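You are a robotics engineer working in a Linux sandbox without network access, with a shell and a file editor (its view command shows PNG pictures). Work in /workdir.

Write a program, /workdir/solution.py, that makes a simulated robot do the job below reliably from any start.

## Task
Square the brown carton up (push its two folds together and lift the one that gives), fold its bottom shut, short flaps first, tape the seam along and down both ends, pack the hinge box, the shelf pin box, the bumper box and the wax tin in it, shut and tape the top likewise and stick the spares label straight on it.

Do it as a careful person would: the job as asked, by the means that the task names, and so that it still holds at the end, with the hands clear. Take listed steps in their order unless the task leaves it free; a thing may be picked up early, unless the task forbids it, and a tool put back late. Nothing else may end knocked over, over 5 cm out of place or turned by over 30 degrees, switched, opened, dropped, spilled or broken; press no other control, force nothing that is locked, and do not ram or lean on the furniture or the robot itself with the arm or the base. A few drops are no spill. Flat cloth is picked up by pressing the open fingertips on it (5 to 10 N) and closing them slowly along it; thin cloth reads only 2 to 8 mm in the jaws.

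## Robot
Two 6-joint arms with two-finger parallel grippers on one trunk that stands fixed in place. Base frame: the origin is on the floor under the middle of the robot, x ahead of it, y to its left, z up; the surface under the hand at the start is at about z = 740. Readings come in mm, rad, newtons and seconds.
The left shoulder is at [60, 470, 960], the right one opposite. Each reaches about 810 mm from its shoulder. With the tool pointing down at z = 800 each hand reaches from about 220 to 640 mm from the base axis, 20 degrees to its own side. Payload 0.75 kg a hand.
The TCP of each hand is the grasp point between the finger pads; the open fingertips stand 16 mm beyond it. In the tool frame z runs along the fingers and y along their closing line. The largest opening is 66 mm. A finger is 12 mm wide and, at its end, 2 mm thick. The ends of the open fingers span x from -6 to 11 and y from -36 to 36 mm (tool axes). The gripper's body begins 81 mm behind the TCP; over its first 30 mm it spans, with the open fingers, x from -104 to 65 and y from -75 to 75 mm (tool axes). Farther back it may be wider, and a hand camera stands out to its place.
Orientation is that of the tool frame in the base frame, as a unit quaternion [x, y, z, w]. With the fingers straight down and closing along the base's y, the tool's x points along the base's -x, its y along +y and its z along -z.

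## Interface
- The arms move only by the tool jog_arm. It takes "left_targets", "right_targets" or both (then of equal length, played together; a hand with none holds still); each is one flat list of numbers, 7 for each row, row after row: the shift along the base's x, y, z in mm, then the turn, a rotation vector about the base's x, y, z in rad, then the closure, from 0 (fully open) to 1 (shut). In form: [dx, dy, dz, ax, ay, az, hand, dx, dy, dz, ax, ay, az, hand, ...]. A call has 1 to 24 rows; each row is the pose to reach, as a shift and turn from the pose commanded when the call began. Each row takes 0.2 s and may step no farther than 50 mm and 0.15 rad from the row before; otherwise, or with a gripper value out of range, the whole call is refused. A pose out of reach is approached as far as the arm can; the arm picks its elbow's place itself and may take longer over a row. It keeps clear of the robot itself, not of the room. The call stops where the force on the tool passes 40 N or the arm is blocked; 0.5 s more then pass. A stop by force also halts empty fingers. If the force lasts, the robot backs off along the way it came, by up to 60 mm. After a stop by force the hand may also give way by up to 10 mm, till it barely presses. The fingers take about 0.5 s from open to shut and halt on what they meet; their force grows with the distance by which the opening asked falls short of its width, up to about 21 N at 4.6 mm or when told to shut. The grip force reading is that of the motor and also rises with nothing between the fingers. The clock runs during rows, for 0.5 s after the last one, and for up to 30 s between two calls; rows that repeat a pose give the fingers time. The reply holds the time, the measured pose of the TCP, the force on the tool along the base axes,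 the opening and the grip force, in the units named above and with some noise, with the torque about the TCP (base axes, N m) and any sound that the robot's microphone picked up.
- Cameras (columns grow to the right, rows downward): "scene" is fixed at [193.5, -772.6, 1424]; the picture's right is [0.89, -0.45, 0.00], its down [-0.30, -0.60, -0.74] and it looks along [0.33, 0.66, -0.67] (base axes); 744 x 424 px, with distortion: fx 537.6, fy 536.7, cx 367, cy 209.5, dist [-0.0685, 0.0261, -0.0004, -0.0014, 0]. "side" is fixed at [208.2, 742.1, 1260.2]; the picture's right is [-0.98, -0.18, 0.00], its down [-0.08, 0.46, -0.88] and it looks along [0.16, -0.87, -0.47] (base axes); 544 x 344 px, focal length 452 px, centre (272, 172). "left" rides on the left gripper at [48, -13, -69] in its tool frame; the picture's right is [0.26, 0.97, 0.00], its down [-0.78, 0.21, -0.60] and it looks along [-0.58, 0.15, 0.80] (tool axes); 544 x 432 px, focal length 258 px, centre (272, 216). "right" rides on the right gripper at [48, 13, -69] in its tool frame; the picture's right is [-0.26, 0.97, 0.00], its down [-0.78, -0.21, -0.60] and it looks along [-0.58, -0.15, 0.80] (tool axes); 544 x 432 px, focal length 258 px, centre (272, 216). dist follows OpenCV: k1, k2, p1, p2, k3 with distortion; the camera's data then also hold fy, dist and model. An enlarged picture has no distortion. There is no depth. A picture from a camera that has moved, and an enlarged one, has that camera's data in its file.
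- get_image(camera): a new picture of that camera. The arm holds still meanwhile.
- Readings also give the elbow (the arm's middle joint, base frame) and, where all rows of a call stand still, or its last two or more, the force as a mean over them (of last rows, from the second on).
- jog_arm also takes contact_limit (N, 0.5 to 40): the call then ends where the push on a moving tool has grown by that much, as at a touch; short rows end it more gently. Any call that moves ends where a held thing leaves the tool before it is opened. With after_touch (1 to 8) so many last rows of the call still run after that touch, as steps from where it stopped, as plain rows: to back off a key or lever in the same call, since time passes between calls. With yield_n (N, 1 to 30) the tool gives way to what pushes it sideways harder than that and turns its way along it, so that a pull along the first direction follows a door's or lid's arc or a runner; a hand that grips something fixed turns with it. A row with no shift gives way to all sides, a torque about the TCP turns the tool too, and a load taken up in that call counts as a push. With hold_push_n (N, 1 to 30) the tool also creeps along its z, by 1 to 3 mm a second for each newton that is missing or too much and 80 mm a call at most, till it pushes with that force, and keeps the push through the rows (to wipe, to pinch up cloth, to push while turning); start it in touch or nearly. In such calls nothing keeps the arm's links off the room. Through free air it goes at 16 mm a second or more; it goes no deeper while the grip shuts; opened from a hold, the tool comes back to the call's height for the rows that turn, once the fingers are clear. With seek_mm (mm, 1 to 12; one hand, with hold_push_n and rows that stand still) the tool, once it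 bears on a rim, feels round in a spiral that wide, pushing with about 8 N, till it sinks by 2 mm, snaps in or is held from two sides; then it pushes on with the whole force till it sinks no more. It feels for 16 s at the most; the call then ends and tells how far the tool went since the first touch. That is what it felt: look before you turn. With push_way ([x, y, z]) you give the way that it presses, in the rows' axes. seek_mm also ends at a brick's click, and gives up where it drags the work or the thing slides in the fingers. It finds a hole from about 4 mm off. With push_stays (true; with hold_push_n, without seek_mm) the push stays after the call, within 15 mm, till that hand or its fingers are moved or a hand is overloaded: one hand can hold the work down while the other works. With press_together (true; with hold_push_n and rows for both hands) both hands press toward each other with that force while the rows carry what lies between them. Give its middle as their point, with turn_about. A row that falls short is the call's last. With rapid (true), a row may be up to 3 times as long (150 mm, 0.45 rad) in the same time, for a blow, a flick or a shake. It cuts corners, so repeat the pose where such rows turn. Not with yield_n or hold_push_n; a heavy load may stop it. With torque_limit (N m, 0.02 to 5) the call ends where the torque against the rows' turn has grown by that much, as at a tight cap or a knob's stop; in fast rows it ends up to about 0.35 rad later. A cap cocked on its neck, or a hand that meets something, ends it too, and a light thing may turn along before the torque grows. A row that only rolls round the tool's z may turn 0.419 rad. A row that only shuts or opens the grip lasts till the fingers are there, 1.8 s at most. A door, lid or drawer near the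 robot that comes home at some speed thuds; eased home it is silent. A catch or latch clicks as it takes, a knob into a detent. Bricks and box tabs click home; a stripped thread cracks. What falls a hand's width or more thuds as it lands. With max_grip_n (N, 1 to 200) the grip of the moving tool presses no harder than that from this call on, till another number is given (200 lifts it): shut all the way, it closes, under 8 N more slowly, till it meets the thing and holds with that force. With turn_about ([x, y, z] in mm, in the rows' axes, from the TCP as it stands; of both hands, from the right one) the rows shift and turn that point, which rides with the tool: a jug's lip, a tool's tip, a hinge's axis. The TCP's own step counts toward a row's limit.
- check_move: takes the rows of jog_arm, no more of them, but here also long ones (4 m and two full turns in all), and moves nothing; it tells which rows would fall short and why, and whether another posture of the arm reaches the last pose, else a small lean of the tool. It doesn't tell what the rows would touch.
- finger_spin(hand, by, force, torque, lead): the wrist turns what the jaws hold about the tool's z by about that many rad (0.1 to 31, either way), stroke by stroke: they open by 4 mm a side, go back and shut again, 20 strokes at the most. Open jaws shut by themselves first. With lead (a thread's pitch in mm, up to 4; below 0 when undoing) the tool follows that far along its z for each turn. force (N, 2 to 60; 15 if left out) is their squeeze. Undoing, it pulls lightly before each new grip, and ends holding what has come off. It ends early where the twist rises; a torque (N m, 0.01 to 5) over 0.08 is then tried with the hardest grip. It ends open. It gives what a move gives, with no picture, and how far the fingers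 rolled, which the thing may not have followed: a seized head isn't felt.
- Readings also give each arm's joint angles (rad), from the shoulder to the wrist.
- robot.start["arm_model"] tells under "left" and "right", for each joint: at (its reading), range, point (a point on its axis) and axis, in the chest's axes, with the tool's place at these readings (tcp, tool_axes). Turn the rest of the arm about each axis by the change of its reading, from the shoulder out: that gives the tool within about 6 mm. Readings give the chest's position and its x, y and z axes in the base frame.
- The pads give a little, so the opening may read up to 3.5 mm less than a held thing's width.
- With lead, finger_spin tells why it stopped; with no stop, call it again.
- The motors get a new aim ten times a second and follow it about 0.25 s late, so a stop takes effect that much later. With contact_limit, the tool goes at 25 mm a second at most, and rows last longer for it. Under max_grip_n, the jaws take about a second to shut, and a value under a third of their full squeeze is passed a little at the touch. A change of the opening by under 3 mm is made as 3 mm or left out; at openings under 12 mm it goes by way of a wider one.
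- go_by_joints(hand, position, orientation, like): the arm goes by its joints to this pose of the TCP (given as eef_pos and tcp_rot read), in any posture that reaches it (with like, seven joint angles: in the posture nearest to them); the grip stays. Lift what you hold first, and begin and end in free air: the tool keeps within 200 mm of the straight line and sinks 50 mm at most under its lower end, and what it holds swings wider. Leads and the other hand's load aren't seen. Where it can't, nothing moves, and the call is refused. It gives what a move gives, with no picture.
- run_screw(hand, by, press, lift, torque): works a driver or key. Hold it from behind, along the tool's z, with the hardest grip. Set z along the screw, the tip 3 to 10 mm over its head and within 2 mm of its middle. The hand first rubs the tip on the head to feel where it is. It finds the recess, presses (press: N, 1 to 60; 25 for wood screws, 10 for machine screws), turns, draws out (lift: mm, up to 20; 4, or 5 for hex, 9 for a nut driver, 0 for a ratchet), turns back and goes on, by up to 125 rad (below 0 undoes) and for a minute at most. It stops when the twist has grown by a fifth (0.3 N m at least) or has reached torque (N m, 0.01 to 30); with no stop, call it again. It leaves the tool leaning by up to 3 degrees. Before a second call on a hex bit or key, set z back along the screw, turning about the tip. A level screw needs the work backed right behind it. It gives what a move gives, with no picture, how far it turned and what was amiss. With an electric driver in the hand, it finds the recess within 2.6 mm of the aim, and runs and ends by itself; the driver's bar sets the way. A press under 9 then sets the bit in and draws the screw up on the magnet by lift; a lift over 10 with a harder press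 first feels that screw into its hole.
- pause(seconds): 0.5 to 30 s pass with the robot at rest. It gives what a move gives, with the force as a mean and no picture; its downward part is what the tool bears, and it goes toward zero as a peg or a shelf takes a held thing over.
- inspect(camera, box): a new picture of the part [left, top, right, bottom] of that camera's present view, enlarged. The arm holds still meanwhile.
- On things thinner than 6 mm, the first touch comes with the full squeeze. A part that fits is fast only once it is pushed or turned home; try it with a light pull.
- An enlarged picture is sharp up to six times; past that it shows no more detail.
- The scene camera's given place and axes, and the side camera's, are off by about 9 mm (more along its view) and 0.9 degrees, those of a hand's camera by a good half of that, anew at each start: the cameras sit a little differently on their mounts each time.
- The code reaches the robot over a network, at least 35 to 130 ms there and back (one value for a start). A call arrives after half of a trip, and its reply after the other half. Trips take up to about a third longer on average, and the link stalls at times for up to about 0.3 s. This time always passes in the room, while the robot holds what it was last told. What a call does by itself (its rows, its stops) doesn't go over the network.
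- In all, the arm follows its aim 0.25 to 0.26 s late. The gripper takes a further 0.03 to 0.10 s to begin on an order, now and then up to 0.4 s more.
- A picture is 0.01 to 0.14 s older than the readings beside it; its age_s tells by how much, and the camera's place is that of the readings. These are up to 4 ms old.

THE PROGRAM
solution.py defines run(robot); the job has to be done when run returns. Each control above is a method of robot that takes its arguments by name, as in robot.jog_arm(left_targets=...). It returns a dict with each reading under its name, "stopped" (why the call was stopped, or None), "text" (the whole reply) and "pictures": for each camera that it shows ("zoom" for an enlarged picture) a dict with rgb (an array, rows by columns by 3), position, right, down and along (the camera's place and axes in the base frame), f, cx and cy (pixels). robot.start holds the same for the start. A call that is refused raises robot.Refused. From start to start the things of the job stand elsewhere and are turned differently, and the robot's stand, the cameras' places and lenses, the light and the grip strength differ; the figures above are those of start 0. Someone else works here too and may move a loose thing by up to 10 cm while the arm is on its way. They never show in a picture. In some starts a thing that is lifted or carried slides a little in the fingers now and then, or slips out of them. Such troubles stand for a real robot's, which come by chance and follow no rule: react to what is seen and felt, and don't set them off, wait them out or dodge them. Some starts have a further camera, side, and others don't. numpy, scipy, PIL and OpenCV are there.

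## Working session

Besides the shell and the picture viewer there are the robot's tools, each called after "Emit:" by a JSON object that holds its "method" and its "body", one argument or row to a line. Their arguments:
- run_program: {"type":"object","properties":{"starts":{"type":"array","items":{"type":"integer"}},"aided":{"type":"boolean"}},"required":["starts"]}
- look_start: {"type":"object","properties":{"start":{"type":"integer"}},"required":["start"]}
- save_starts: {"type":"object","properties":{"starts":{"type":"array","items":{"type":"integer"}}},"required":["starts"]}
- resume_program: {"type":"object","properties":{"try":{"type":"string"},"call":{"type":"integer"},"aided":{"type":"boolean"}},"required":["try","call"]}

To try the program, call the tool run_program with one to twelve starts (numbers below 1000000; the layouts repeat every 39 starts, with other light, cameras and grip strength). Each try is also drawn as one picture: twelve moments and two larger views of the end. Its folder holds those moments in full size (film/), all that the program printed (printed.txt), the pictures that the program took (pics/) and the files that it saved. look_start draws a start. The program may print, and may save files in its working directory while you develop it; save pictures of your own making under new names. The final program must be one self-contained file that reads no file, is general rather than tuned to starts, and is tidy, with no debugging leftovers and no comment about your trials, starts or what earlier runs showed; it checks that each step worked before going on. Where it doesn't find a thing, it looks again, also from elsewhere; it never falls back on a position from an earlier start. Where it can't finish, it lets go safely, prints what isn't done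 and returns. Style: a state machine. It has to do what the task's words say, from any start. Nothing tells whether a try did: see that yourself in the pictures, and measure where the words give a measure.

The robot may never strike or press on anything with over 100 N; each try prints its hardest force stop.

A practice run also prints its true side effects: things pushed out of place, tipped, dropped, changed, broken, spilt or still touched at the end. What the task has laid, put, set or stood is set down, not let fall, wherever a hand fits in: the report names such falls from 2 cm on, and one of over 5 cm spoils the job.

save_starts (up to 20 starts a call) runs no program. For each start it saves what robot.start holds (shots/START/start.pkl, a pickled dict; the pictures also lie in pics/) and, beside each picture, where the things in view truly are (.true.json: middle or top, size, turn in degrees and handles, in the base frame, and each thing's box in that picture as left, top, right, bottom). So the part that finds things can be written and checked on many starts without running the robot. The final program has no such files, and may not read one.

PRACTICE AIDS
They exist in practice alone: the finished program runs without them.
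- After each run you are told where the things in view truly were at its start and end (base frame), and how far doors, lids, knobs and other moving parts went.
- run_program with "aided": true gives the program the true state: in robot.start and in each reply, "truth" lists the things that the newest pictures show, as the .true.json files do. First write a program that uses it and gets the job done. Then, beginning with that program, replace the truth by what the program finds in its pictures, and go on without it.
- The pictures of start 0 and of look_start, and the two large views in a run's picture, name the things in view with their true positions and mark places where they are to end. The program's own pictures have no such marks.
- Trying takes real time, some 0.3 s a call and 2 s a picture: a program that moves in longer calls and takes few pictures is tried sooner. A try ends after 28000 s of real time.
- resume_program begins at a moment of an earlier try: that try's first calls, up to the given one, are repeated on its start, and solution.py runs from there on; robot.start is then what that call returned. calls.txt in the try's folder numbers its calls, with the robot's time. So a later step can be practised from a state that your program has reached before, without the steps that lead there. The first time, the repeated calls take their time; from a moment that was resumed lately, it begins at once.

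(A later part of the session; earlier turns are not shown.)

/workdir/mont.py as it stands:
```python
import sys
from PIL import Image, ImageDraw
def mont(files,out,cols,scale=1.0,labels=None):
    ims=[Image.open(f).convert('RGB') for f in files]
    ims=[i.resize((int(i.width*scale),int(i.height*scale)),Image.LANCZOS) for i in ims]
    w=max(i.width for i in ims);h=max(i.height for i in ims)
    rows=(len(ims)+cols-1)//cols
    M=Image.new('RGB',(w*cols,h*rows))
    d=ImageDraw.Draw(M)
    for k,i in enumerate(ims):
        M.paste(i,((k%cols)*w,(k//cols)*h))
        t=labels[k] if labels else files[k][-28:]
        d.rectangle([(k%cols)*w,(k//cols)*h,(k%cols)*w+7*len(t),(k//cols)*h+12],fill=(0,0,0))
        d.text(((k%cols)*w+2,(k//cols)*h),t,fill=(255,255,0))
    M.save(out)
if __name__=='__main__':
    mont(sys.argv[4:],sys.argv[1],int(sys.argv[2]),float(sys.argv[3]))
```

View /workdir/v/a.png

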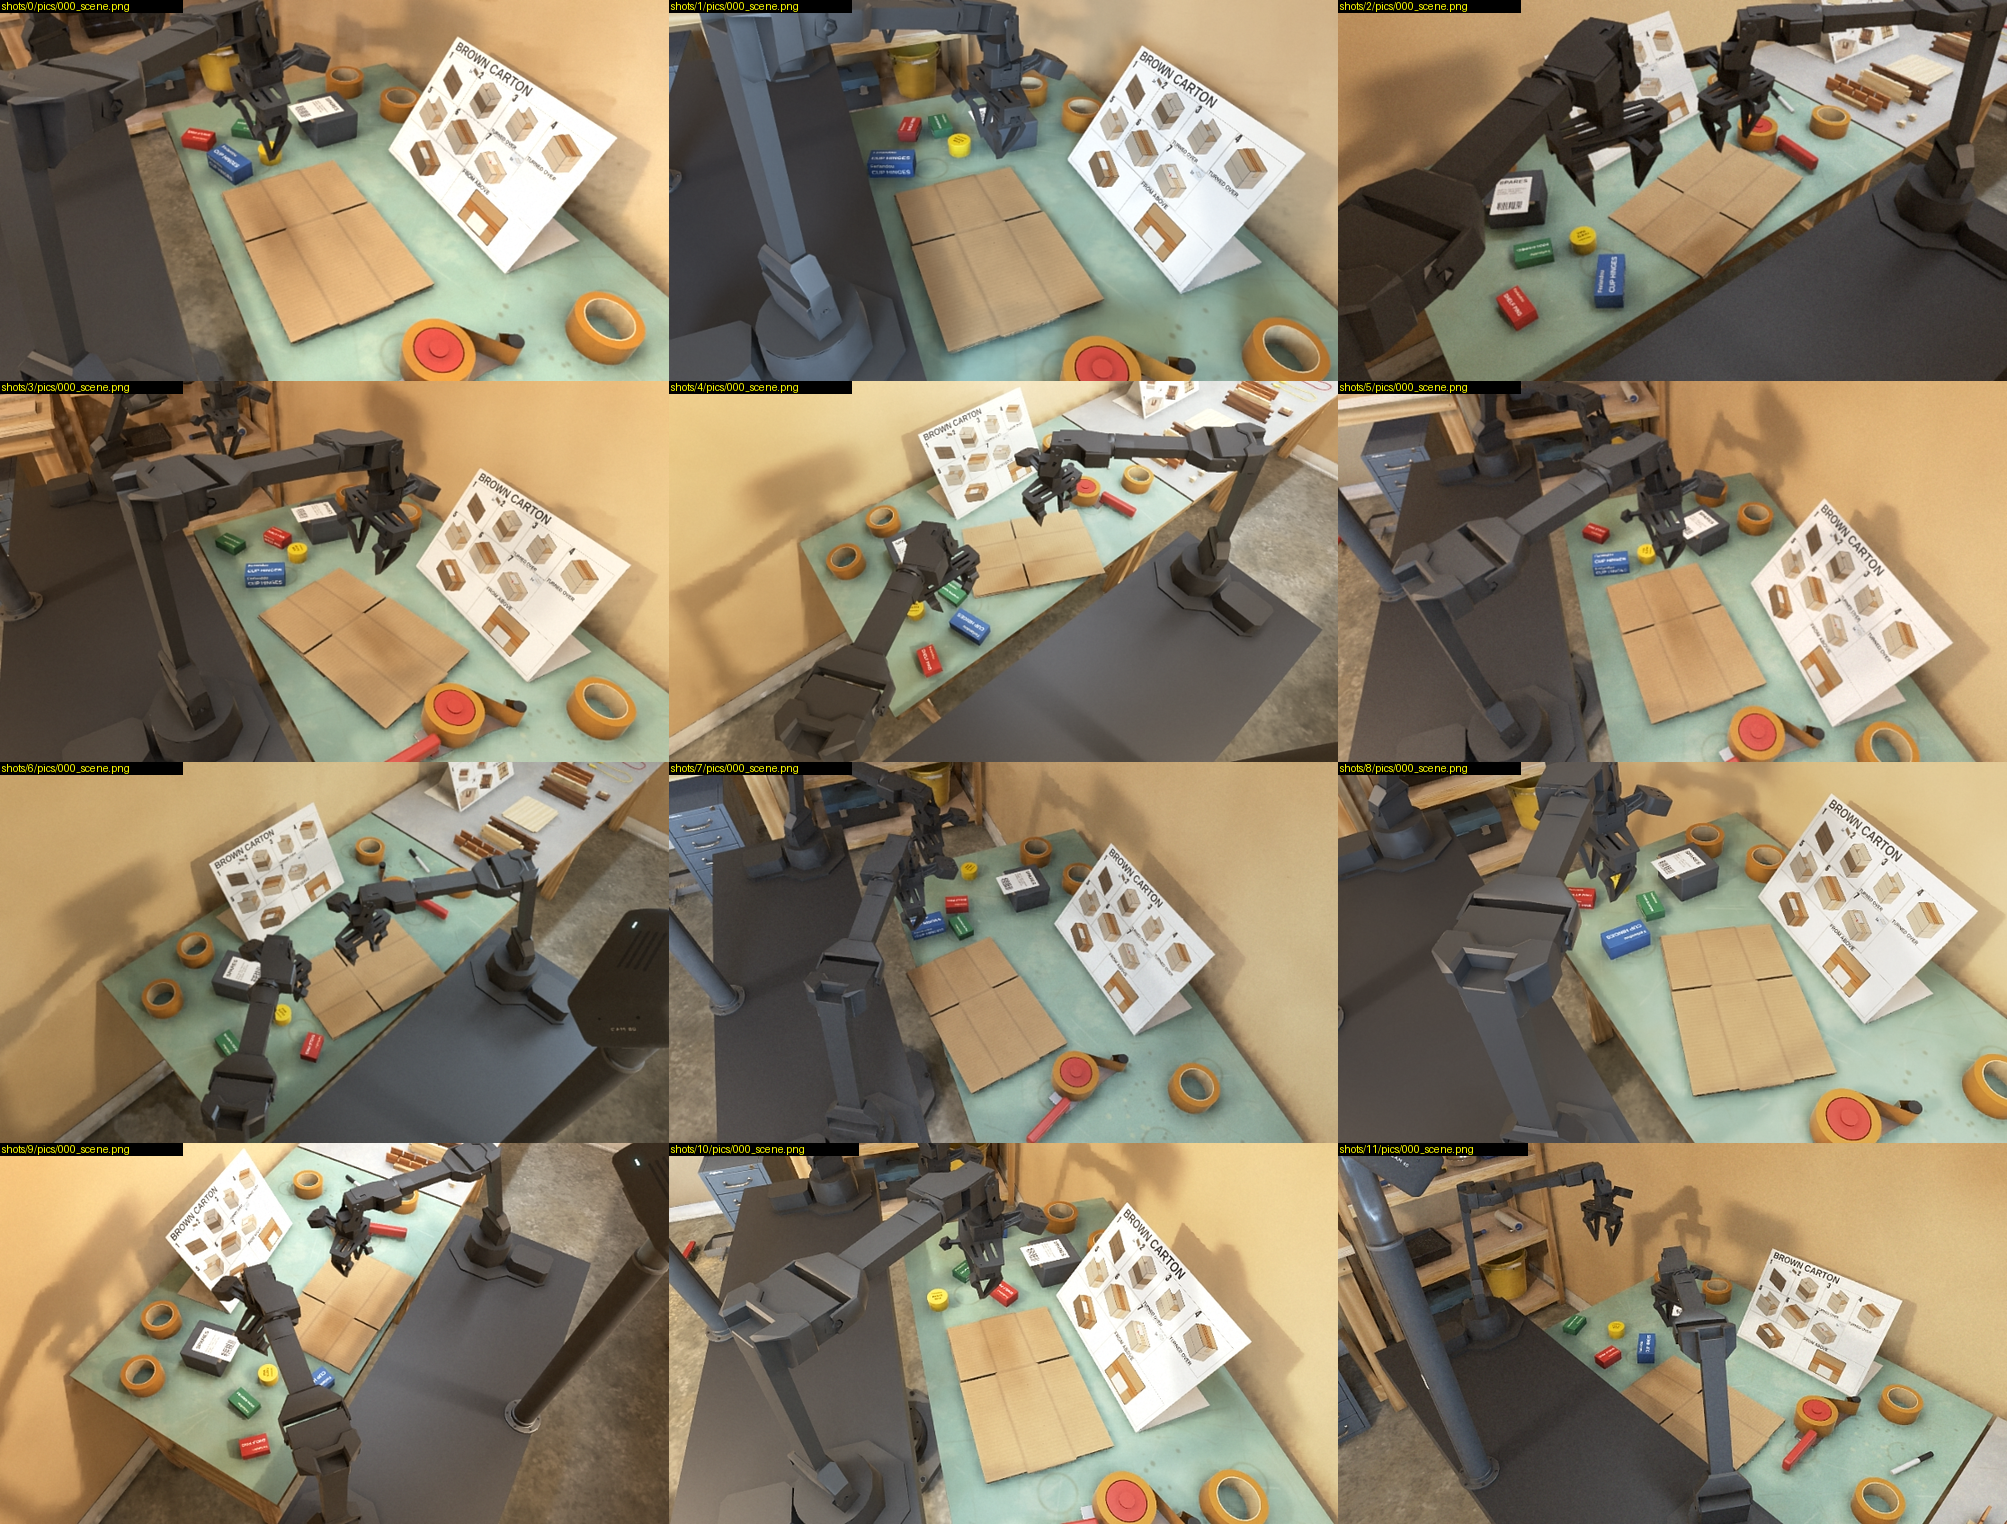

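```bash
cd /workdir; python3 - <<'E'
import json,glob,pickle
import numpy as np
for s in range(40):
    th={}
    for f in glob.glob(f'shots/{s}/pics/*.true.json'):
        for t in json.load(open(f))['things']: th[t['name']]=t
    def g(n):
        t=th.get(n)
        return ([int(a) for a in t['centre']],t.get('yaw')) if t else None
    d=pickle.load(open(f'shots/{s}/start.pkl','rb'))
    print(s, g('brown carton'),g('brown carton back wall'),'lab',g('spares label'), 'side' if glob.glob(f'shots/{s}/pics/000_side.png') else '', d['pictures']['scene']['position'],d['pictures']['scene']['rgb'].shape,d['pictures']['left']['rgb'].shape,d['pictures']['left']['f'])
    print('     ',[(g(n)) for n in ['hinge box','shelf pin box','bumper box','wax tin'] if n in th], d['left_eef_pos'],d['right_eef_pos'],d['chest position'],d['arm_model']['left']['point'][1])
    ex=[(n,th[n]) for n in th if not n.startswith('brown carton') and n not in ['hinge box','shelf pin box','bumper box','wax tin','spares label']]
    if ex: print(ex)
E
```

```text
0 ([460, -98, 742], -90.0) ([460, -268, 752], None) lab ([605, 142, 815], -90.0) side [ 193.5 -772.6 1424. ] (424, 744, 3) (432, 544, 3) 257.8
      [([367, 90, 760], -70.0), ([328, 222, 755], 138.0), ([453, 215, 752], 140.0), ([465, 92, 757], -99.0)] [261.2, 125.3, 1076.1] [373.8, -184.2, 997.8] [0.1, -0.1, 960.0] [60.0, 470.0, 0.0]
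1 ([360, -198, 742], -90.0) ([360, -368, 752], None) lab ([505, 42, 815], -90.0) side [ 152.5 -861.5 1390.7] (424, 744, 3) (432, 544, 3) 257.8
      [([242, 10, 760], -20.0), ([314, 146, 755], 64.0), ([390, 137, 752], -93.0), ([407, 29, 757], -56.0)] [280.3, 72.9, 1043.1] [376.5, -275.7, 972.6] [-0.1, -0.1, 960.0] [60.0, 470.0, 0.0]
2 ([419, -139, 742], -77.0) ([456, -305, 752], None) lab ([640, 169, 815], -120.0) side [-151.3  348.1 1471.7] (424, 744, 3) (432, 544, 3) 257.8
      [([356, 101, 760], -36.0), ([408, 271, 755], -176.0), ([515, 187, 752], 70.0), ([481, 90, 757], 81.0)] [261.2, 126.5, 1075.0] [318.6, -152.3, 1016.1] [-0.0, 0.0, 959.7] [60.0, 470.0, 0.0]
3 ([421, -256, 742], -76.0) ([463, -421, 752], None) lab ([538, 77, 815], -98.0) side [  65.3 -880.8 1467.4] (424, 744, 3) (432, 544, 3) 257.8
      [([329, -60, 760], -24.0), ([424, 85, 755], -63.0), ([295, 124, 752], 116.0), ([443, -11, 757], -98.0)] [289.4, 12.6, 1075.9] [414.5, -397.5, 1019.2] [-0.1, 0.2, 960.1] [60.0, 470.0, 0.0]
4 None ([424, -303, 752], None) lab ([642, 91, 815], -99.0) side [ -39.3  263.6 1653.9] (424, 744, 3) (432, 544, 3) 257.8
      [([352, 81, 760], 19.0), ([338, 219, 755], 167.0), ([474, 59, 752], -165.0), ([491, 174, 757], 55.0)] [336.5, 109.2, 976.6] [369.0, -195.1, 1012.5] [-0.0, 0.0, 960.1] [60.0, 470.0, 0.0]
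5 ([437, -189, 742], -88.0) ([443, -359, 752], None) lab ([589, 20, 815], -72.0) side [ 244.5 -814.3 1586.2] (424, 744, 3) (432, 544, 3) 257.8
      [([329, -8, 760], -10.0), ([312, 135, 755], 136.0), ([504, 182, 752], -126.0), ([436, -2, 757], -110.0)] [343.6, 78.3, 990.3] [392.1, -302.4, 1072.0] [0.1, -0.1, 960.0] [60.0, 470.0, 0.0]
[('label feeder', {'name': 'label feeder', 'centre': [614.0, 29.0, 777.0], 'size': [120.0, 118.0, 75.0], 'yaw': -72.0, 'tilt': 0, 'foot_top_z': [740.0, 815.0], 'box': [151, 219, 252, 305]})]
6 ([400, -147, 742], -103.0) ([362, -313, 752], None) lab ([596, 48, 815], -61.0) side [-123.6  443.7 1934.5] (424, 744, 3) (432, 544, 3) 257.8
      [([345, 222, 760], 137.0), ([314, 57, 755], 118.0), ([475, 213, 752], -5.0), ([445, 51, 757], -3.0)] [335.5, 110.0, 1016.6] [327.1, -132.4, 992.0] [-0.1, -0.1, 960.0] [60.0, 470.0, 0.0]
7 ([388, -103, 742], -81.0) ([414, -271, 752], None) lab ([638, 155, 815], -91.0) side [ 202.5 -836.3 1856.2] (424, 744, 3) (432, 544, 3) 257.8
      [([338, 127, 760], 0.0), ([449, 182, 755], 165.0), ([433, 92, 752], 99.0), ([532, 309, 757], -143.0)] [381.1, 170.2, 970.5] [278.8, -76.2, 1042.9] [0.0, 0.0, 960.1] [60.0, 470.0, 0.0]
[('label feeder', {'name': 'label feeder', 'centre': [664.0, 155.0, 777.0], 'size': [120.0, 118.0, 75.0], 'yaw': -91.0, 'tilt': 0, 'foot_top_z': [740.0, 815.0], 'box': [152, 241, 250, 338]})]
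8 ([553, -231, 742], -113.0) ([485, -387, 752], None) lab ([614, 63, 815], -92.0) side [  59.8 -728.8 1563.6] (424, 744, 3) (432, 544, 3) 257.8
      [([398, -48, 760], 176.0), ([375, 139, 755], -36.0), ([507, 23, 752], -101.0), ([485, 138, 757], -115.0)] [343.5, 78.6, 970.6] [303.4, -181.8, 1068.3] [0.2, 0.0, 960.1] [60.0, 470.0, 0.0]
[('label feeder', {'name': 'label feeder', 'centre': [640.0, 62.0, 777.0], 'size': [120.0, 118.0, 75.0], 'yaw': -92.0, 'tilt': 0, 'foot_top_z': [740.0, 815.0], 'box': [162, 249, 255, 340]})]
9 ([370, -57, 742], -92.0) ([364, -227, 752], None) lab ([579, 198, 815], -79.0) side [ -30.9  645.3 1931. ] (424, 744, 3) (432, 544, 3) 257.8
      [([299, 151, 760], 73.0), ([344, 371, 755], 46.0), ([437, 285, 752], -11.0), ([427, 185, 757], 128.0)] [347.0, 233.8, 1072.9] [338.4, -99.3, 992.8] [0.1, -0.1, 960.0] [60.0, 470.0, 0.0]
10 ([431, -185, 742], -89.0) ([434, -355, 752], None) lab ([597, 65, 815], -87.0) side [ 279.8 -709.  1547. ] (424, 744, 3) (432, 544, 3) 257.8
      [([499, 276, 760], 163.0), ([463, 4, 755], 120.0), ([390, 119, 752], 35.0), ([290, 21, 757], -2.0)] [333.3, 117.2, 977.2] [365.2, -202.9, 1034.2] [0.0, 0.0, 960.0] [60.0, 470.0, 0.0]
11 None ([336, -233, 752], None) lab ([599, 153, 815], -52.0) side [-334.8 -753.1 1724. ] (424, 744, 3) (432, 544, 3) 257.8
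      [([404, 132, 760], 45.0), ([295, 187, 755], -178.0), ([318, 398, 752], -156.0), ([397, 272, 757], -55.0)] [418.3, 320.3, 1068.1] [345.3, -65.9, 988.5] [0.0, 0.1, 960.1] [60.0, 470.0, 0.0]
12 ([460, -98, 742], -90.0) ([460, -268, 752], None) lab ([605, 142, 815], -90.0) side [ -19.7 1099.2 1856.1] (424, 744, 3) (432, 544, 3) 257.8
      [([332, 81, 760], -42.0), ([522, 83, 755], 177.0), ([494, 214, 752], -110.0), ([324, 286, 757], 89.0)] [314.8, 728.5, 1053.4] [325.2, -136.5, 997.7] [0.0, -0.0, 959.9] [60.0, 470.0, 0.0]
13 ([390, -40, 742], -102.0) ([355, -206, 752], None) lab ([586, 192, 815], -96.0) side [ 174.3 -676.1 1422.5] (424, 744, 3) (432, 544, 3) 257.8
      [([465, 161, 760], -52.0), ([318, 239, 755], -144.0), ([490, 306, 752], 113.0), ([594, 19, 757], -2.0)] [354.6, 222.0, 1058.6] [345.6, -65.4, 1015.2] [0.1, -0.0, 960.1] [60.0, 470.0, 0.0]
14 ([397, -249, 742], -76.0) ([437, -414, 752], None) lab ([513, 92, 815], -59.0) side [ -195.4 -1489.1  1764.9] (424, 744, 3) (432, 544, 3) 257.8
      [([302, 23, 760], -82.0), ([412, -44, 755], 69.0), ([301, 164, 752], -135.0), ([399, 144, 757], -25.0)] [344.1, 76.8, 971.8] [434.6, -388.3, 1062.6] [0.2, -0.2, 960.1] [60.0, 470.0, 0.0]
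[('label feeder', {'name': 'label feeder', 'centre': [535.0, 105.0, 777.0], 'size': [120.0, 118.0, 75.0], 'yaw': -59.0, 'tilt': 0, 'foot_top_z': [740.0, 815.0], 'box': [198, 198, 308, 302]})]
15 ([423, -107, 742], -93.0) ([414, -277, 752], None) lab ([547, 185, 815], -80.0) side [ 234.6 -706.7 1528.1] (424, 744, 3) (432, 544, 3) 257.8
      [([372, 84, 760], -11.0), ([295, 300, 755], 54.0), ([324, 193, 752], -119.0), ([426, 264, 757], -16.0)] [315.8, 160.8, 1042.1] [281.2, -61.8, 1046.2] [-0.2, 0.0, 960.0] [60.0, 470.0, 0.0]
[('label feeder', {'name': 'label feeder', 'centre': [572.0, 189.0, 777.0], 'size': [120.0, 118.0, 75.0], 'yaw': -80.0, 'tilt': 0, 'foot_top_z': [740.0, 815.0], 'box': [193, 203, 271, 278]})]
16 ([413, -162, 742], -92.0) ([406, -332, 752], None) lab ([538, 109, 815], -100.0) side [ 190.  -803.6 1419.6] (424, 744, 3) (432, 544, 3) 257.8
      [([424, 215, 760], -28.0), ([287, 36, 755], 76.0), ([303, 149, 752], 25.0), ([427, 27, 757], -41.0)] [339.6, 95.7, 1010.8] [321.6, -147.6, 1017.8] [0.1, -0.0, 960.1] [60.0, 470.0, 0.0]
[('label feeder', {'name': 'label feeder', 'centre': [564.0, 104.0, 777.0], 'size': [120.0, 118.0, 75.0], 'yaw': -100.0, 'tilt': 0, 'foot_top_z': [740.0, 815.0], 'box': [191, 182, 291, 280]})]
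17 ([423, -142, 742], -113.0) ([356, -298, 752], None) lab ([609, 106, 815], -63.0) side [ 266.  -813.  1405.1] (424, 744, 3) (432, 544, 3) 257.8
      [([375, 111, 760], 97.0), ([288, 243, 755], 89.0), ([384, 278, 752], 110.0), ([497, 197, 757], -62.0)] [366.5, 200.3, 987.8] [270.1, -102.0, 1069.9] [0.1, -0.1, 960.0] [60.0, 470.0, 0.0]
[('label feeder', {'name': 'label feeder', 'centre': [632.0, 118.0, 777.0], 'size': [120.0, 118.0, 75.0], 'yaw': -63.0, 'tilt': 0, 'foot_top_z': [740.0, 815.0], 'box': [122, 227, 231, 324]})]
18 ([410, -148, 742], -90.0) ([410, -318, 752], None) lab ([555, 92, 815], -90.0) side [ 211.  -781.3 1432.6] (424, 744, 3) (432, 544, 3) 257.8
      [([320, 52, 760], -1.0), ([449, 139, 755], 91.0), ([396, 238, 752], 52.0), ([421, 31, 757], -32.0)] [338.9, 96.8, 975.7] [321.6, -145.3, 1015.4] [-0.1, 0.2, 960.1] [60.0, 470.0, 0.0]
[('label feeder', {'name': 'label feeder', 'centre': [581.0, 92.0, 777.0], 'size': [120.0, 118.0, 75.0], 'yaw': -90.0, 'tilt': 0, 'foot_top_z': [740.0, 815.0], 'box': [173, 217, 271, 315]})]
19 None ([445, -350, 752], None) lab ([582, 128, 815], -107.0) side [ 310.5 -839.8 1523.6] (424, 744, 3) (432, 544, 3) 257.8
      [([474, 45, 760], -76.0), ([359, 87, 755], 35.0), ([459, 224, 752], -77.0), ([359, 214, 757], -110.0)] [343.3, 696.2, 1035.6] [350.8, -226.5, 1009.7] [0.0, -0.1, 959.8] [60.0, 470.0, 0.0]
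20 ([397, -127, 742], -81.0) ([425, -295, 752], None) lab ([597, 144, 815], -91.0) side [  -30.  -1053.6  1570.3] (424, 744, 3) (432, 544, 3) 257.8
      [([308, 109, 760], -178.0), ([477, 91, 755], -130.0), ([338, 223, 752], -51.0), ([469, 223, 757], 151.0)] [334.7, 114.0, 999.0] [389.0, -149.2, 971.9] [0.0, 0.1, 960.1] [60.0, 470.0, 0.0]
21 ([438, -167, 742], -85.0) ([453, -336, 752], None) lab ([602, 47, 815], -77.0) side [  35.4 -852.3 1352.1] (424, 744, 3) (432, 544, 3) 257.8
      [([307, 57, 760], 79.0), ([310, 194, 755], -76.0), ([407, 219, 752], -25.0), ([440, 38, 757], -69.0)] [335.0, 113.9, 1041.3] [321.7, -146.0, 1053.1] [0.0, -0.2, 960.1] [60.0, 470.0, 0.0]
[('label feeder', {'name': 'label feeder', 'centre': [627.0, 53.0, 777.0], 'size': [120.0, 118.0, 75.0], 'yaw': -77.0, 'tilt': 0, 'foot_top_z': [740.0, 815.0], 'box': [165, 214, 251, 288]})]
22 ([386, -99, 742], -89.0) ([390, -269, 752], None) lab ([597, 184, 815], -77.0) side [ 128.1 -708.6 1395.1] (424, 744, 3) (432, 544, 3) 257.8
      [([289, 343, 760], 102.0), ([326, 141, 755], -10.0), ([411, 390, 752], -31.0), ([386, 225, 757], 115.0)] [362.5, 209.0, 1033.8] [342.1, -83.5, 1021.2] [0.1, -0.1, 960.0] [60.0, 470.0, 0.0]
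23 ([440, -131, 742], -98.0) ([416, -299, 752], None) lab ([555, 142, 815], -90.0) side [-394.1  808.5 2098.4] (424, 744, 3) (432, 544, 3) 257.8
      [([348, 102, 760], -5.0), ([300, 228, 755], 172.0), ([574, 23, 752], -28.0), ([386, 292, 757], 111.0)] [377.2, 179.6, 988.7] [377.3, -177.7, 975.7] [0.2, -0.1, 959.8] [60.0, 470.0, 0.0]
24 None ([455, -292, 752], None) lab ([605, 142, 815], -90.0) side [ 183.4 -727.1 1410. ] (424, 744, 3) (432, 544, 3) 257.8
      [([498, 55, 760], -1.0), ([438, 278, 755], 58.0), ([413, 177, 752], -24.0), ([310, 272, 757], -1.0)] [328.3, 132.0, 1018.6] [334.8, -111.3, 1028.0] [0.2, 0.2, 960.0] [60.0, 470.0, 0.0]
[('label feeder', {'name': 'label feeder', 'centre': [631.0, 142.0, 777.0], 'size': [120.0, 118.0, 75.0], 'yaw': -90.0, 'tilt': 0, 'foot_top_z': [740.0, 815.0], 'box': [191, 224, 272, 307]})]
25 ([447, -67, 742], -76.0) ([489, -232, 752], None) lab ([597, 183, 815], -82.0) side [  61.1 -694.  1340.8] (424, 744, 3) (432, 544, 3) 257.8
      [([359, 291, 760], -82.0), ([412, 120, 755], 124.0), ([481, 259, 752], -109.0), ([301, 138, 757], 44.0)] [364.1, 205.5, 1015.1] [272.6, -96.2, 1062.8] [0.0, -0.1, 959.9] [60.0, 470.0, 0.0]
[('label feeder', {'name': 'label feeder', 'centre': [622.0, 186.0, 777.0], 'size': [120.0, 118.0, 75.0], 'yaw': -82.0, 'tilt': 0, 'foot_top_z': [740.0, 815.0], 'box': [178, 213, 265, 298]})]
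26 ([460, -98, 742], -90.0) ([460, -268, 752], None) lab ([605, 142, 815], -90.0) side [ 310.4 -788.  1424.3] (424, 744, 3) (432, 544, 3) 257.8
      [([376, 162, 760], 156.0), ([438, 296, 755], 175.0), ([331, 291, 752], -117.0), ([509, 93, 757], -45.0)] [409.8, 199.2, 971.5] [324.5, -137.9, 987.7] [-0.1, 0.1, 960.0] [60.0, 470.0, 0.0]
[('label feeder', {'name': 'label feeder', 'centre': [631.0, 142.0, 777.0], 'size': [120.0, 118.0, 75.0], 'yaw': -90.0, 'tilt': 0, 'foot_top_z': [740.0, 815.0], 'box': [149, 191, 245, 284]})]
27 ([425, -154, 742], -97.0) ([403, -323, 752], None) lab ([523, 95, 815], -95.0) side [-149.1  527.2 1857.5] (424, 744, 3) (432, 544, 3) 257.8
      [([305, 31, 760], 79.0), ([308, 158, 755], 131.0), ([425, 42, 752], -25.0), ([444, 220, 757], -85.0)] [324.7, 141.4, 1016.5] [351.7, -226.3, 1039.4] [0.1, -0.1, 959.9] [60.0, 470.0, 0.0]
[('label feeder', {'name': 'label feeder', 'centre': [549.0, 93.0, 777.0], 'size': [120.0, 118.0, 75.0], 'yaw': -95.0, 'tilt': 0, 'foot_top_z': [740.0, 815.0], 'box': [145, 184, 247, 282]})]
28 ([352, -42, 742], -57.0) ([445, -184, 752], None) lab ([597, 155, 815], -102.0) side [ 157.8 -707.5 1442.3] (424, 744, 3) (432, 544, 3) 257.8
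      [([362, 184, 760], 177.0), ([374, 277, 755], -163.0), ([570, 314, 752], -120.0), ([495, 180, 757], -110.0)] [364.3, 203.3, 1032.4] [348.2, -49.7, 987.5] [-0.0, -0.1, 960.1] [60.0, 470.0, 0.0]
29 None ([460, -318, 752], None) lab ([605, 92, 815], -90.0) side [ 118.  -780.5 1457.8] (424, 744, 3) (432, 544, 3) 257.8
      [([412, 45, 760], 94.0), ([310, 191, 755], 78.0), ([382, 170, 752], -80.0), ([485, 52, 757], -90.0)] [277.2, 83.4, 1067.9] [314.3, -162.7, 1069.3] [-0.0, 0.1, 960.1] [60.0, 470.0, 0.0]
30 ([418, -248, 742], -99.0) ([392, -416, 752], None) lab ([558, -11, 815], -77.0) side [  61.1 -843.4 1425.9] (424, 744, 3) (432, 544, 3) 257.8
      [([365, -68, 760], -2.0), ([334, 159, 755], 46.0), ([347, 38, 752], 162.0), ([532, 140, 757], 112.0)] [282.7, 63.2, 1079.1] [389.8, -255.3, 1004.1] [-0.1, -0.1, 960.0] [60.0, 470.0, 0.0]
31 ([489, -230, 742], -93.0) ([482, -400, 752], None) lab ([575, 12, 815], -107.0) side [  66.1 -861.5 1410.2] (424, 744, 3) (432, 544, 3) 257.8
      [([321, 133, 760], 171.0), ([304, -142, 755], 63.0), ([377, 34, 752], -36.0), ([409, -57, 757], -3.0)] [346.1, 69.1, 984.1] [451.1, -375.0, 1010.8] [-0.1, 0.1, 959.9] [60.0, 470.0, 0.0]
[('red tape gun', {'name': 'red tape gun', 'centre': [451.0, -581.0, 769.0], 'size': [307.0, 125.0, 58.0], 'yaw': -5.0, 'tilt': 0, 'foot_top_z': [740.0, 798.0], 'handles': [[356.0, -591.0, 769.0]]})]
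32 ([372, -102, 742], -90.0) ([371, -272, 752], None) lab ([592, 88, 815], -74.0) side [ 236.6  703.4 1403.6] (424, 744, 3) (432, 544, 3) 257.8
      [([338, 102, 760], -178.0), ([338, 263, 755], 131.0), ([471, 196, 752], -118.0), ([459, 71, 757], 50.0)] [270.6, 103.0, 1065.5] [337.7, -101.6, 1038.1] [-0.1, 0.0, 960.0] [60.0, 470.0, 0.0]
33 ([422, -280, 742], -82.0) ([446, -448, 752], None) lab ([619, -53, 815], -78.0) side [ 161.7 -899.8 1450.4] (424, 744, 3) (432, 544, 3) 257.8
      [([323, -25, 760], -139.0), ([293, 129, 755], 107.0), ([479, 72, 752], 16.0), ([499, -71, 757], -89.0)] [391.9, 610.8, 939.2] [380.7, -348.6, 975.2] [-0.1, -0.1, 960.0] [60.0, 470.0, 0.0]
34 ([460, -48, 742], -90.0) ([460, -218, 752], None) lab ([605, 192, 815], -90.0) side [ 233.5 -605.5 1547.3] (424, 744, 3) (432, 544, 3) 257.8
      [([398, 156, 760], -9.0), ([362, 288, 755], -65.0), ([520, 231, 752], 81.0), ([500, 125, 757], -154.0)] [377.5, 275.8, 1064.2] [278.6, -74.2, 1058.5] [-0.1, 0.0, 959.8] [60.0, 470.0, 0.0]
[('label feeder', {'name': 'label feeder', 'centre': [631.0, 192.0, 777.0], 'size': [120.0, 118.0, 75.0], 'yaw': -90.0, 'tilt': 0, 'foot_top_z': [740.0, 815.0], 'box': [134, 175, 222, 261]})]
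35 ([343, -147, 742], -86.0) ([356, -317, 752], None) lab ([611, 70, 815], -92.0) side [ 248.6  625.5 1407.7] (424, 744, 3) (432, 544, 3) 257.8
      [([420, 185, 760], 86.0), ([595, 198, 755], -92.0), ([289, 108, 752], -106.0), ([371, 49, 757], -9.0)] [335.4, 110.5, 1020.4] [368.0, -196.2, 1001.3] [0.0, 0.1, 960.0] [60.0, 470.0, 0.0]
36 None ([454, -273, 752], None) lab ([612, 136, 815], -63.0) side [  31.6  752.1 1747.9] (424, 744, 3) (432, 544, 3) 257.8
      [([338, 55, 760], -3.0), ([366, 287, 755], 90.0), ([527, 289, 752], 26.0), ([449, 143, 757], -68.0)] [309.6, 731.7, 997.4] [336.4, -104.3, 1000.6] [-0.0, -0.1, 960.1] [60.0, 470.0, 0.0]
37 ([389, -163, 742], -74.0) ([437, -326, 752], None) lab ([594, 147, 815], -82.0) side [ 148.4 -723.1 1530.3] (424, 744, 3) (432, 544, 3) 257.8
      [([395, 38, 760], 8.0), ([496, 252, 755], 64.0), ([376, 273, 752], 58.0), ([336, 144, 757], -144.0)] [375.2, 183.2, 985.5] [388.5, -151.4, 972.8] [0.1, -0.0, 959.9] [60.0, 470.0, 0.0]
38 ([399, -129, 742], -91.0) ([397, -299, 752], None) lab ([594, 141, 815], -93.0) side [  -9.2  695.9 1718.4] (424, 744, 3) (432, 544, 3) 257.8
      [([467, 173, 760], -170.0), ([399, 297, 755], -64.0), ([596, 274, 752], -139.0), ([427, 43, 757], 96.0)] [316.6, 725.1, 990.6] [332.2, -119.0, 1051.0] [0.1, 0.2, 960.0] [60.0, 470.0, 0.0]
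39 ([460, -98, 742], -90.0) ([460, -268, 752], None) lab ([605, 142, 815], -90.0) side [  -9.9  390.4 1571.8] (424, 744, 3) (432, 544, 3) 257.8
      [([367, 90, 760], -70.0), ([328, 222, 755], 138.0), ([453, 215, 752], 140.0), ([465, 92, 757], -99.0)] [403.9, 235.8, 1016.1] [337.9, -98.7, 972.1] [-0.3, 0.1, 960.0] [60.0, 470.0, 0.0]
```

Emit:
{"method": "look_start", "body": {
  "start": 11
}}

```text
clock: 0.0
left_eef_pos: [418.3, 320.3, 1068.1]
left_tcp_rot: [0.002, 1.0, 0.004, -0.009]
left_wrist_force: [-0.5, -0.2, -0.4]
left_wrist_torque: [-0.02, 0.02, -0.01]
left_opening: 66.0
left_grasp_force: 0.1
left_joint angles: [0.394, 0.112, 0.0, 1.405, 0.002, 1.646, 0.391]
left_elbow: [145.1, 434.0, 1251.9]
right_eef_pos: [345.3, -65.9, 988.5]
right_tcp_rot: [-0.004, 1.0, -0.01, -0.007]
right_wrist_force: [0.2, -0.2, 0.3]
right_wrist_torque: [0.0, 0.03, -0.01]
right_opening: 66.0
right_grasp_force: 0.1
right_joint angles: [0.956, 0.515, 0.0, 1.068, 0.002, 1.583, 0.948]
right_elbow: [174.9, -307.0, 1192.0]
chest position: [0.0, 0.1, 960.1]
chest axes: [[1.0, 0.0, 0.0], [0.0, 1.0, 0.0], [0.0, 0.0, 1.0]]
pictures: runs/003_start11/pics/000_scene.png, runs/003_start11/pics/000_right.png, runs/003_start11/pics/000_left.png, runs/003_start11/pics/000_side.png
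```

```bash
cd /workdir; cat > solution.py <<'E'
import numpy as np
def run(robot):
    r=robot.inspect(camera='scene',box=[430,40,690,300])
    print(r['text'])
    print({k:v for k,v in r['pictures']['zoom'].items() if k!='rgb'}, r['pictures']['zoom']['rgb'].shape)
    r=robot.inspect(camera='right',box=[210,250,440,432])
    r=robot.inspect(camera='right',box=[210,260,330,350])
    r=robot.inspect(camera='right',box=[310,260,430,350])
    r=robot.inspect(camera='scene',box=[430,324,600,424])
    r=robot.inspect(camera='side',box=[50,180,170,280])
    r=robot.inspect(camera='side',box=[190,70,330,150])
    print([a for a in dir(robot) if not a.startswith('_')])
    print(robot.start.keys())
    for t in robot.start.get('truth',[]): print(t)
E
```

```text
(no output)
```

Emit:
{"method": "run_program", "body": {
  "starts": [0],
  "aided": true
}}

```text
start 0: the program ran to its end; ended at 1 s after 7 calls; force stops 0; side effects: none; picture: runs/004_start0/film.png
truly, at the start (base frame, mm): brown carton middle [460.0, -98.0, 742.0], turned -90.0 degrees; hinge box middle [367.0, 90.0, 760.0], turned -70.0 degrees; brown carton inside top [415.0, -98.0, 828.0], turned -90.0 degrees; shelf pin box middle [328.0, 222.0, 755.0], turned 138.0 degrees; bumper box middle [453.0, 215.0, 752.0], turned 140.0 degrees; wax tin middle [465.0, 92.0, 757.0], turned -99.0 degrees; spares label middle [605.0, 142.0, 815.0], turned -90.0 degrees; brown carton back bottom flap middle [366.0, -268.0, 752.0], turned to 0.0 degrees (shut 90.0, open 0.0); brown carton front bottom flap middle [366.0, -98.0, 742.0], turned to 0.0 degrees (shut 90.0, open 0.0); brown carton back wall middle [460.0, -268.0, 752.0], turned to 178.0 degrees (shut 90.0, open 0.0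); brown carton left bottom flap middle [370.0, -63.0, 749.0], turned to 0.0 degrees (shut 90.0, open 0.0); brown carton right bottom flap middle [370.0, -303.0, 745.0], turned to -0.0 degrees (shut 90.0, open 0.0); brown carton left wall middle [460.0, -63.0, 749.0], turned to 2.0 degrees (shut 90.0, open 0.0); brown carton right wall middle [460.0, -303.0, 745.0], turned to 2.0 degrees (shut 90.0, open 0.0); brown carton back top flap middle [554.0, -268.0, 752.0], turned to 0.0 degrees (shut 90.0, open 0.0); brown carton front top flap middle [554.0, -98.0, 742.0], turned to 0.0 degrees (shut 90.0, open 0.0)
truly, at the end (base frame, mm): brown carton middle [460.0, -98.0, 742.0], turned -90.0 degrees; hinge box middle [367.0, 90.0, 760.0], turned -70.0 degrees; brown carton inside top [415.0, -98.0, 828.0], turned -90.0 degrees; shelf pin box middle [328.0, 222.0, 755.0], turned 138.0 degrees; bumper box middle [453.0, 215.0, 752.0], turned 140.0 degrees; wax tin middle [465.0, 92.0, 757.0], turned -99.0 degrees; spares label middle [605.0, 142.0, 815.0], turned -90.0 degrees; brown carton back bottom flap middle [366.0, -268.0, 752.0], turned to 0.0 degrees (shut 90.0, open 0.0); brown carton front bottom flap middle [366.0, -98.0, 742.0], turned to 0.0 degrees (shut 90.0, open 0.0); brown carton back wall middle [460.0, -268.0, 752.0], turned to 178.0 degrees (shut 90.0, open 0.0); brown carton left bottom flap middle [370.0, -63.0, 749.0], turned to 0.0 degrees (shut 90.0, open 0.0); brown carton right bottom flap middle [370.0, -303.0, 745.0], turned to -0.0 degrees (shut 90.0, open 0.0); brown carton left wall middle [460.0, -63.0, 749.0], turned to 2.0 degrees (shut 90.0, open 0.0); brown carton right wall middle [460.0, -303.0, 745.0], turned to 2.0 degrees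 (shut 90.0, open 0.0); brown carton back top flap middle [554.0, -268.0, 752.0], turned to 0.0 degrees (shut 90.0, open 0.0); brown carton front top flap middle [554.0, -98.0, 742.0], turned to 0.0 degrees (shut 90.0, open 0.0)
truly, parts that move: brown carton back bottom flap turns from 90 (shut) to 0 (open) degrees: 0 at the start, 0 to 0 on the way, 0 at the end; brown carton front bottom flap turns from 90 (shut) to 0 (open) degrees: 0 at the start, 0 to 0 on the way, 0 at the end; brown carton back wall turns from 90 (shut) to 0 (open) degrees: 178 at the start, 178 to 178 on the way, 178 at the end; brown carton left bottom flap turns from 90 (shut) to 0 (open) degrees: 0 at the start, 0 to 0 on the way, 0 at the end; brown carton right bottom flap turns from 90 (shut) to 0 (open) degrees: -0 at the start, -0 to -0 on the way, -0 at the end; brown carton left wall turns from 90 (shut) to 0 (open) degrees: 2 at the start, 2 to 2 on the way, 2 at the end; brown carton right wall turns from 90 (shut) to 0 (open) degrees: 2 at the start, 2 to 2 on the way, 2 at the end; brown carton back top flap turns from 90 (shut) to 0 (open) degrees: 0 at the start, 0 to 0 on the way, 0 at the end
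: [228.0, 158.0], 'yaw': -90.0}
{'name': 'shelf pin box', 'centre': [328.0, 222.0, 755.0], 'size': [70.0, 45.0, 30.0], 'yaw': 138.0, 'tilt': 0, 'foot_top_z': [740.0, 770.0]}
{'name': 'bumper box', 'centre': [453.0, 215.0, 752.0], 'size': [75.0, 48.0, 25.0], 'yaw': 140.0, 'tilt': 0, 'foot_top_z': [740.0, 765.0]}
{'name': 'wax tin', 'centre': [465.0, 92.0, 757.0], 'size': [54.0, 54.0, 34.0], 'yaw': -99.0, 'tilt': 0, 'foot_top_z': [740.0, 774.0]}
{'name': 'spares label', 'centre': [605.0, 142.0, 815.0], 'size': [76.0, 114.0, 0.0], 'yaw': -90.0, 'tilt': 0, 'foot_top_z': [814.0, 816.0]}
{'name': 'brown carton back bottom flap', 'centre': [366.0, -268.0, 752.0], 'handles': [[331.0, -307.0, 752.0]], 'moves': 'turns', 'axis': [0.0, -1.0, 0.0], 'pivot': [409.0, -268.0, 752.0], 'now': 0.0, 'shut_open': [90.0, 0.0]}
{'name': 'brown carton front bottom flap', 'centre': [366.0, -98.0, 742.0], 'handles': [[331.0, -59.0, 742.0]], 'moves': 'turns', 'axis': [0.0, 1.0, 0.0], 'pivot': [409.0, -98.0, 742.0], 'now': 0.0, 'shut_open': [90.0, 0.0]}
{'name': 'brown carton back wall', 'centre': [460.0, -268.0, 752.0], 'moves': 'turns', 'axis': [-1.0, 0.0, 0.0], 'pivot': [460.0, -388.0, 750.0], 'now': 178.0, 'shut_open': [90.0, 0.0]}
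{'name': 'brown carton left bottom flap', 'centre': [370.0, -63.0, 749.0], 'handles': [[335.0, -90.0, 750.0]], 'moves': 'turns', 'axis': [0.0, -1.0, 0.03], 'pivot': [413.0, -63.0, 749.0], 'now': 0.0, 'shut_open': [90.0, 0.0]}
{'name': 'brown carton right bottom flap', 'centre': [370.0, -303.0, 745.0], 'handles': [[335.0, -276.0, 744.0]], 'moves': 'turns', 'axis': [0.0, 1.0, -0.03], 'pivot': [413.0, -303.0, 745.0], 'now': -0.0, 'shut_open': [90.0, 0.0]}
{'name': 'brown carton left wall', 'centre': [460.0, -63.0, 749.0], 'moves': 'turns', 'axis': [-1.0, 0.0, 0.0], 'pivot': [460.0, -148.0, 750.0], 'now': 2.0, 'shut_open': [90.0, 0.0]}
{'name': 'brown carton right wall', 'centre': [460.0, -303.0, 745.0], 'moves': 'turns', 'axis': [-1.0, 0.0, 0.0], 'pivot': [460.0, -218.0, 743.0], 'now': 2.0, 'shut_open': [90.0, 0.0]}
{'name': 'brown carton back top flap', 'centre': [554.0, -268.0, 752.0], 'handles': [[589.0, -268.0, 752.0]], 'moves': 'turns', 'axis': [0.0, 1.0, 0.0], 'pivot': [511.0, -268.0, 752.0], 'now': 0.0, 'shut_open': [90.0, 0.0]}
{'name': 'brown carton front top flap', 'centre': [554.0, -98.0, 742.0], 'handles': [[589.0, -98.0, 742.0]], 'moves': 'turns', 'axis': [0.0, -1.0, 0.0], 'pivot': [511.0, -98.0, 742.0], 'now': 0.0, 'shut_open': [90.0, 0.0]}
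```

```bash
cd /workdir; ls -R runs/004_start0; head -c 3000 runs/004_start0/printed.txt; cat runs/004_start0/calls.txt
```

```text
runs/004_start0:
calls.txt
film
film.png
pics
printed.txt
solution.py

runs/004_start0/film:
00_0s.png
01_0s.png
02_0s.png
03_0s.png
04_0s.png
05_0s.png
06_1s.png
07_1s.png
08_1s.png
09_1s.png
10_1s.png
11_1s.png

runs/004_start0/pics:
000_left.json
000_left.png
000_right.json
000_right.png
000_scene.json
000_scene.png
000_side.json
000_side.png
001_zoom.json
001_zoom.png
002_zoom.json
002_zoom.png
003_zoom.json
003_zoom.png
004_zoom.json
004_zoom.png
005_zoom.json
005_zoom.png
006_zoom.json
006_zoom.png
007_zoom.json
007_zoom.png
1.58 times; it has an f, cx and cy of its own
{'position': array([ 193.5, -772.6, 1424. ]), 'right': array([ 0.894 , -0.4481,  0.    ]), 'down': array([-0.3004, -0.5994, -0.7419]), 'along': array([ 0.3324,  0.6633, -0.6705]), 'f': 849.5, 'cx': 119.0, 'cy': 276.0, 'age_s': 0.033} (423, 744, 3)
['Refused', 'start']
dict_keys(['stopped', 'text', 'clock', 'left_eef_pos', 'left_tcp_rot', 'left_wrist_force', 'left_wrist_torque', 'left_opening', 'left_grasp_force', 'left_joint angles', 'left_elbow', 'right_eef_pos', 'right_tcp_rot', 'right_wrist_force', 'right_wrist_torque', 'right_opening', 'right_grasp_force', 'right_joint angles', 'right_elbow', 'chest position', 'chest axes', 'truth', 'pictures', 'arm_model'])
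{'name': 'brown carton', 'centre': [460.0, -98.0, 742.0], 'size': [240.0, 101.0, 4.0], 'yaw': -90.0, 'tilt': 0, 'foot_top_z': [740.0, 743.0]}
{'name': 'hinge box', 'centre': [367.0, 90.0, 760.0], 'size': [100.0, 52.0, 40.0], 'yaw': -70.0, 'tilt': 0, 'foot_top_z': [740.0, 780.0]}
{'name': 'brown carton inside', 'top': [415.0, -98.0, 828.0], 'size': [228.0, 158.0], 'yaw': -90.0}
{'name': 'shelf pin box', 'centre': [328.0, 222.0, 755.0], 'size': [70.0, 45.0, 30.0], 'yaw': 138.0, 'tilt': 0, 'foot_top_z': [740.0, 770.0]}
{'name': 'bumper box', 'centre': [453.0, 215.0, 752.0], 'size': [75.0, 48.0, 25.0], 'yaw': 140.0, 'tilt': 0, 'foot_top_z': [740.0, 765.0]}
{'name': 'wax tin', 'centre': [465.0, 92.0, 757.0], 'size': [54.0, 54.0, 34.0], 'yaw': -99.0, 'tilt': 0, 'foot_top_z': [740.0, 774.0]}
{'name': 'spares label', 'centre': [605.0, 142.0, 815.0], 'size': [76.0, 114.0, 0.0], 'yaw': -90.0, 'tilt': 0, 'foot_top_z': [814.0, 816.0]}
{'name': 'brown carton back bottom flap', 'centre': [366.0, -268.0, 752.0], 'handles': [[331.0, -307.0, 752.0]], 'moves': 'turns', 'axis': [0.0, -1.0, 0.0], 'pivot': [409.0, -268.0, 752.0], 'now': 0.0, 'shut_open': [90.0, 0.0]}
{'name': 'brown carton front bottom flap', 'centre': [366.0, -98.0, 742.0], 'handles': [[331.0, -59.0, 742.0]], 'moves': 'turns', 'axis': [0.0, 1.0, 0.0], 'pivot': [409.0, -98.0, 742.0], 'now': 0.0, 'shut_open': [90.0, 0.0]}
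{'name': 'brown carton back wall', 'centre': [460.0, -268.0, 752.0], 'moves': 'turns', 'axis': [-1.0, 0.0, 0.0], 'pivot': [460.0, -388.0, 750.0], 'now': 178.0, 'shut_open': [90.0, 0.0]}
{'name': 'brown carton left bottom flap', 'centre': [370.0, -63.0, 749.0], 'handles': [[335.0, -90.0, 750.0]], 'moves': 'turns', 'axis': [0.0, -1.0, 0.03], 'pivot': [413.0, -63.0, 749.0], 'now': 0.0, 'shut_open': [90.0, 0.0]}
{'name': 'brown carton right bottom flap', 'centre': [370.0, -303.0, 745.0], 'handles': [[335.0, -276.0, 744.0]], 'moves': 'turns', 'axis': [0.0, 1.0, -0.03], 'pivot': [413.0, -303.0, 745.0], 'now': -0.0, 'shut_open': [90.0, 0.0]}
{'name': 'brown carton left wall', 'centre': [460.0, -63.0, 749.0], 'moves': 'turns', 'axis': [-1.0, 0.0, 0.0], 'pivot': [460.0, -148.0, 750.0], 'now': 2.0, 'shut_open': [90.0, 0.0]}
{'name': 'brown carton right wall', 'centre': [460.0, -303.0, 745.01 0.1 s inspect
2 0.1 s inspect
3 0.2 s inspect
4 0.3 s inspect
5 0.3 s inspect
6 0.4 s inspect
7 0.5 s inspect
```

View /workdir/runs/004_start0/film.png

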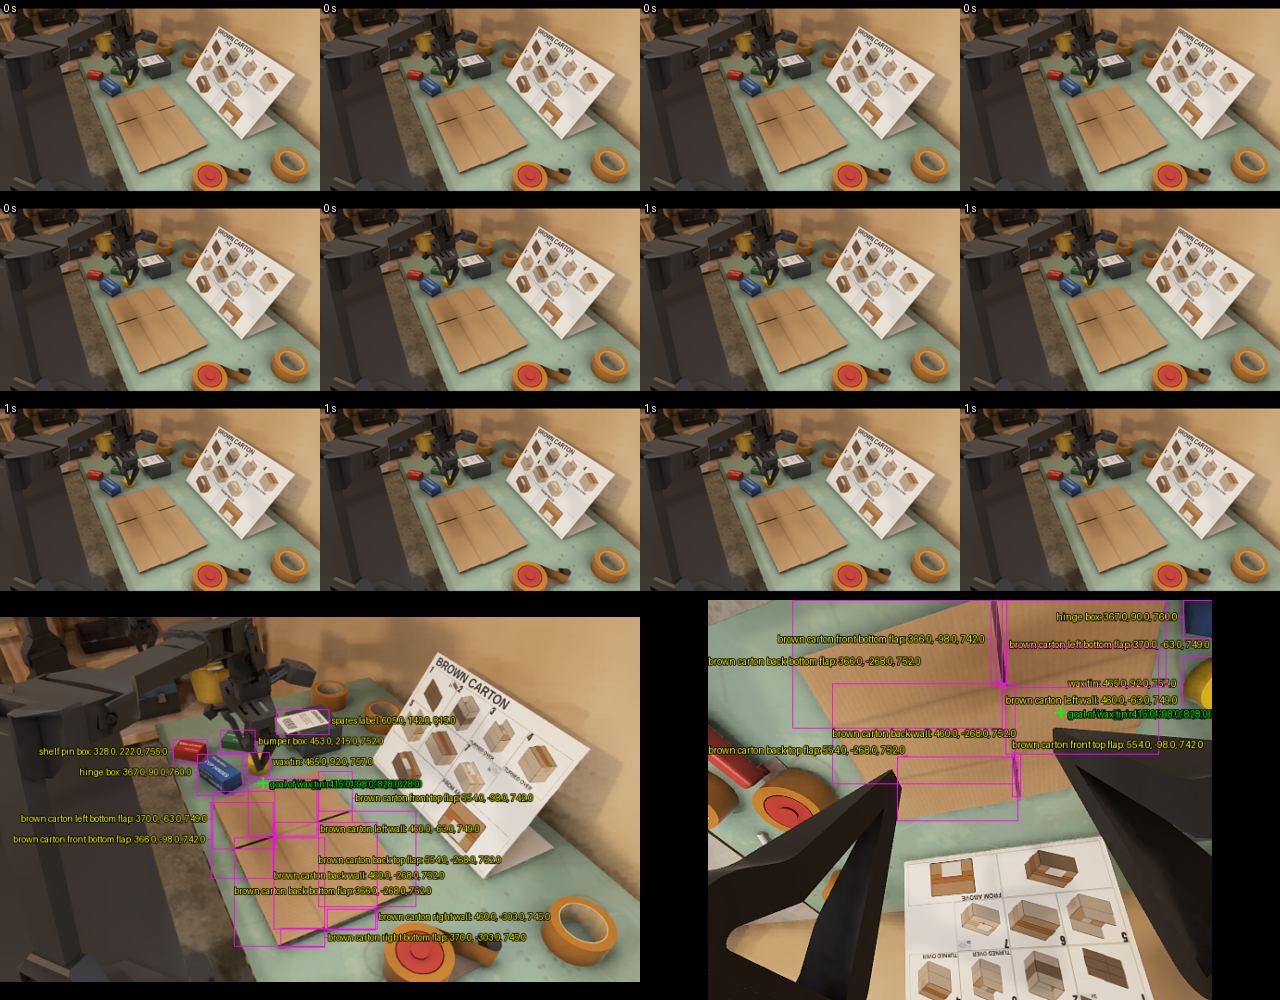

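View /workdir/runs/004_start0/pics/001_zoom.png

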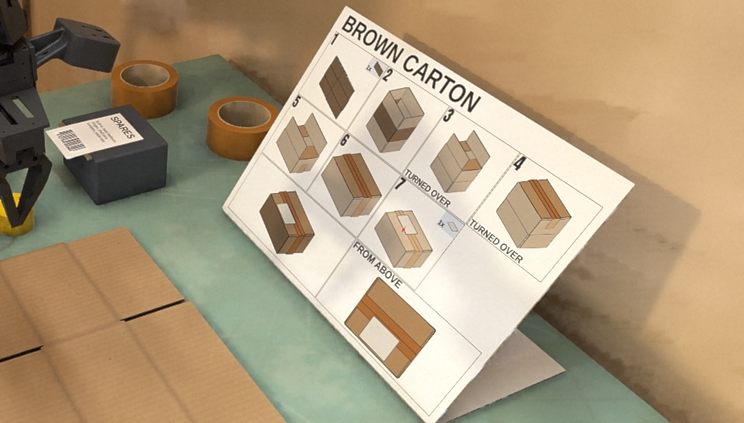

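```bash
cd /workdir; python3 - <<'E'
from PIL import Image
ims=[Image.open(f'runs/004_start0/pics/00{i}_zoom.png') for i in range(2,8)]
for i in range(3): ims[i]=ims[i].rotate(180)
for i,m in enumerate(ims): m.save(f'v/t{i}.png')
E
python3 mont.py v/a.png 3 1.0 v/t[0-5].png
```

```text
(no output)
```

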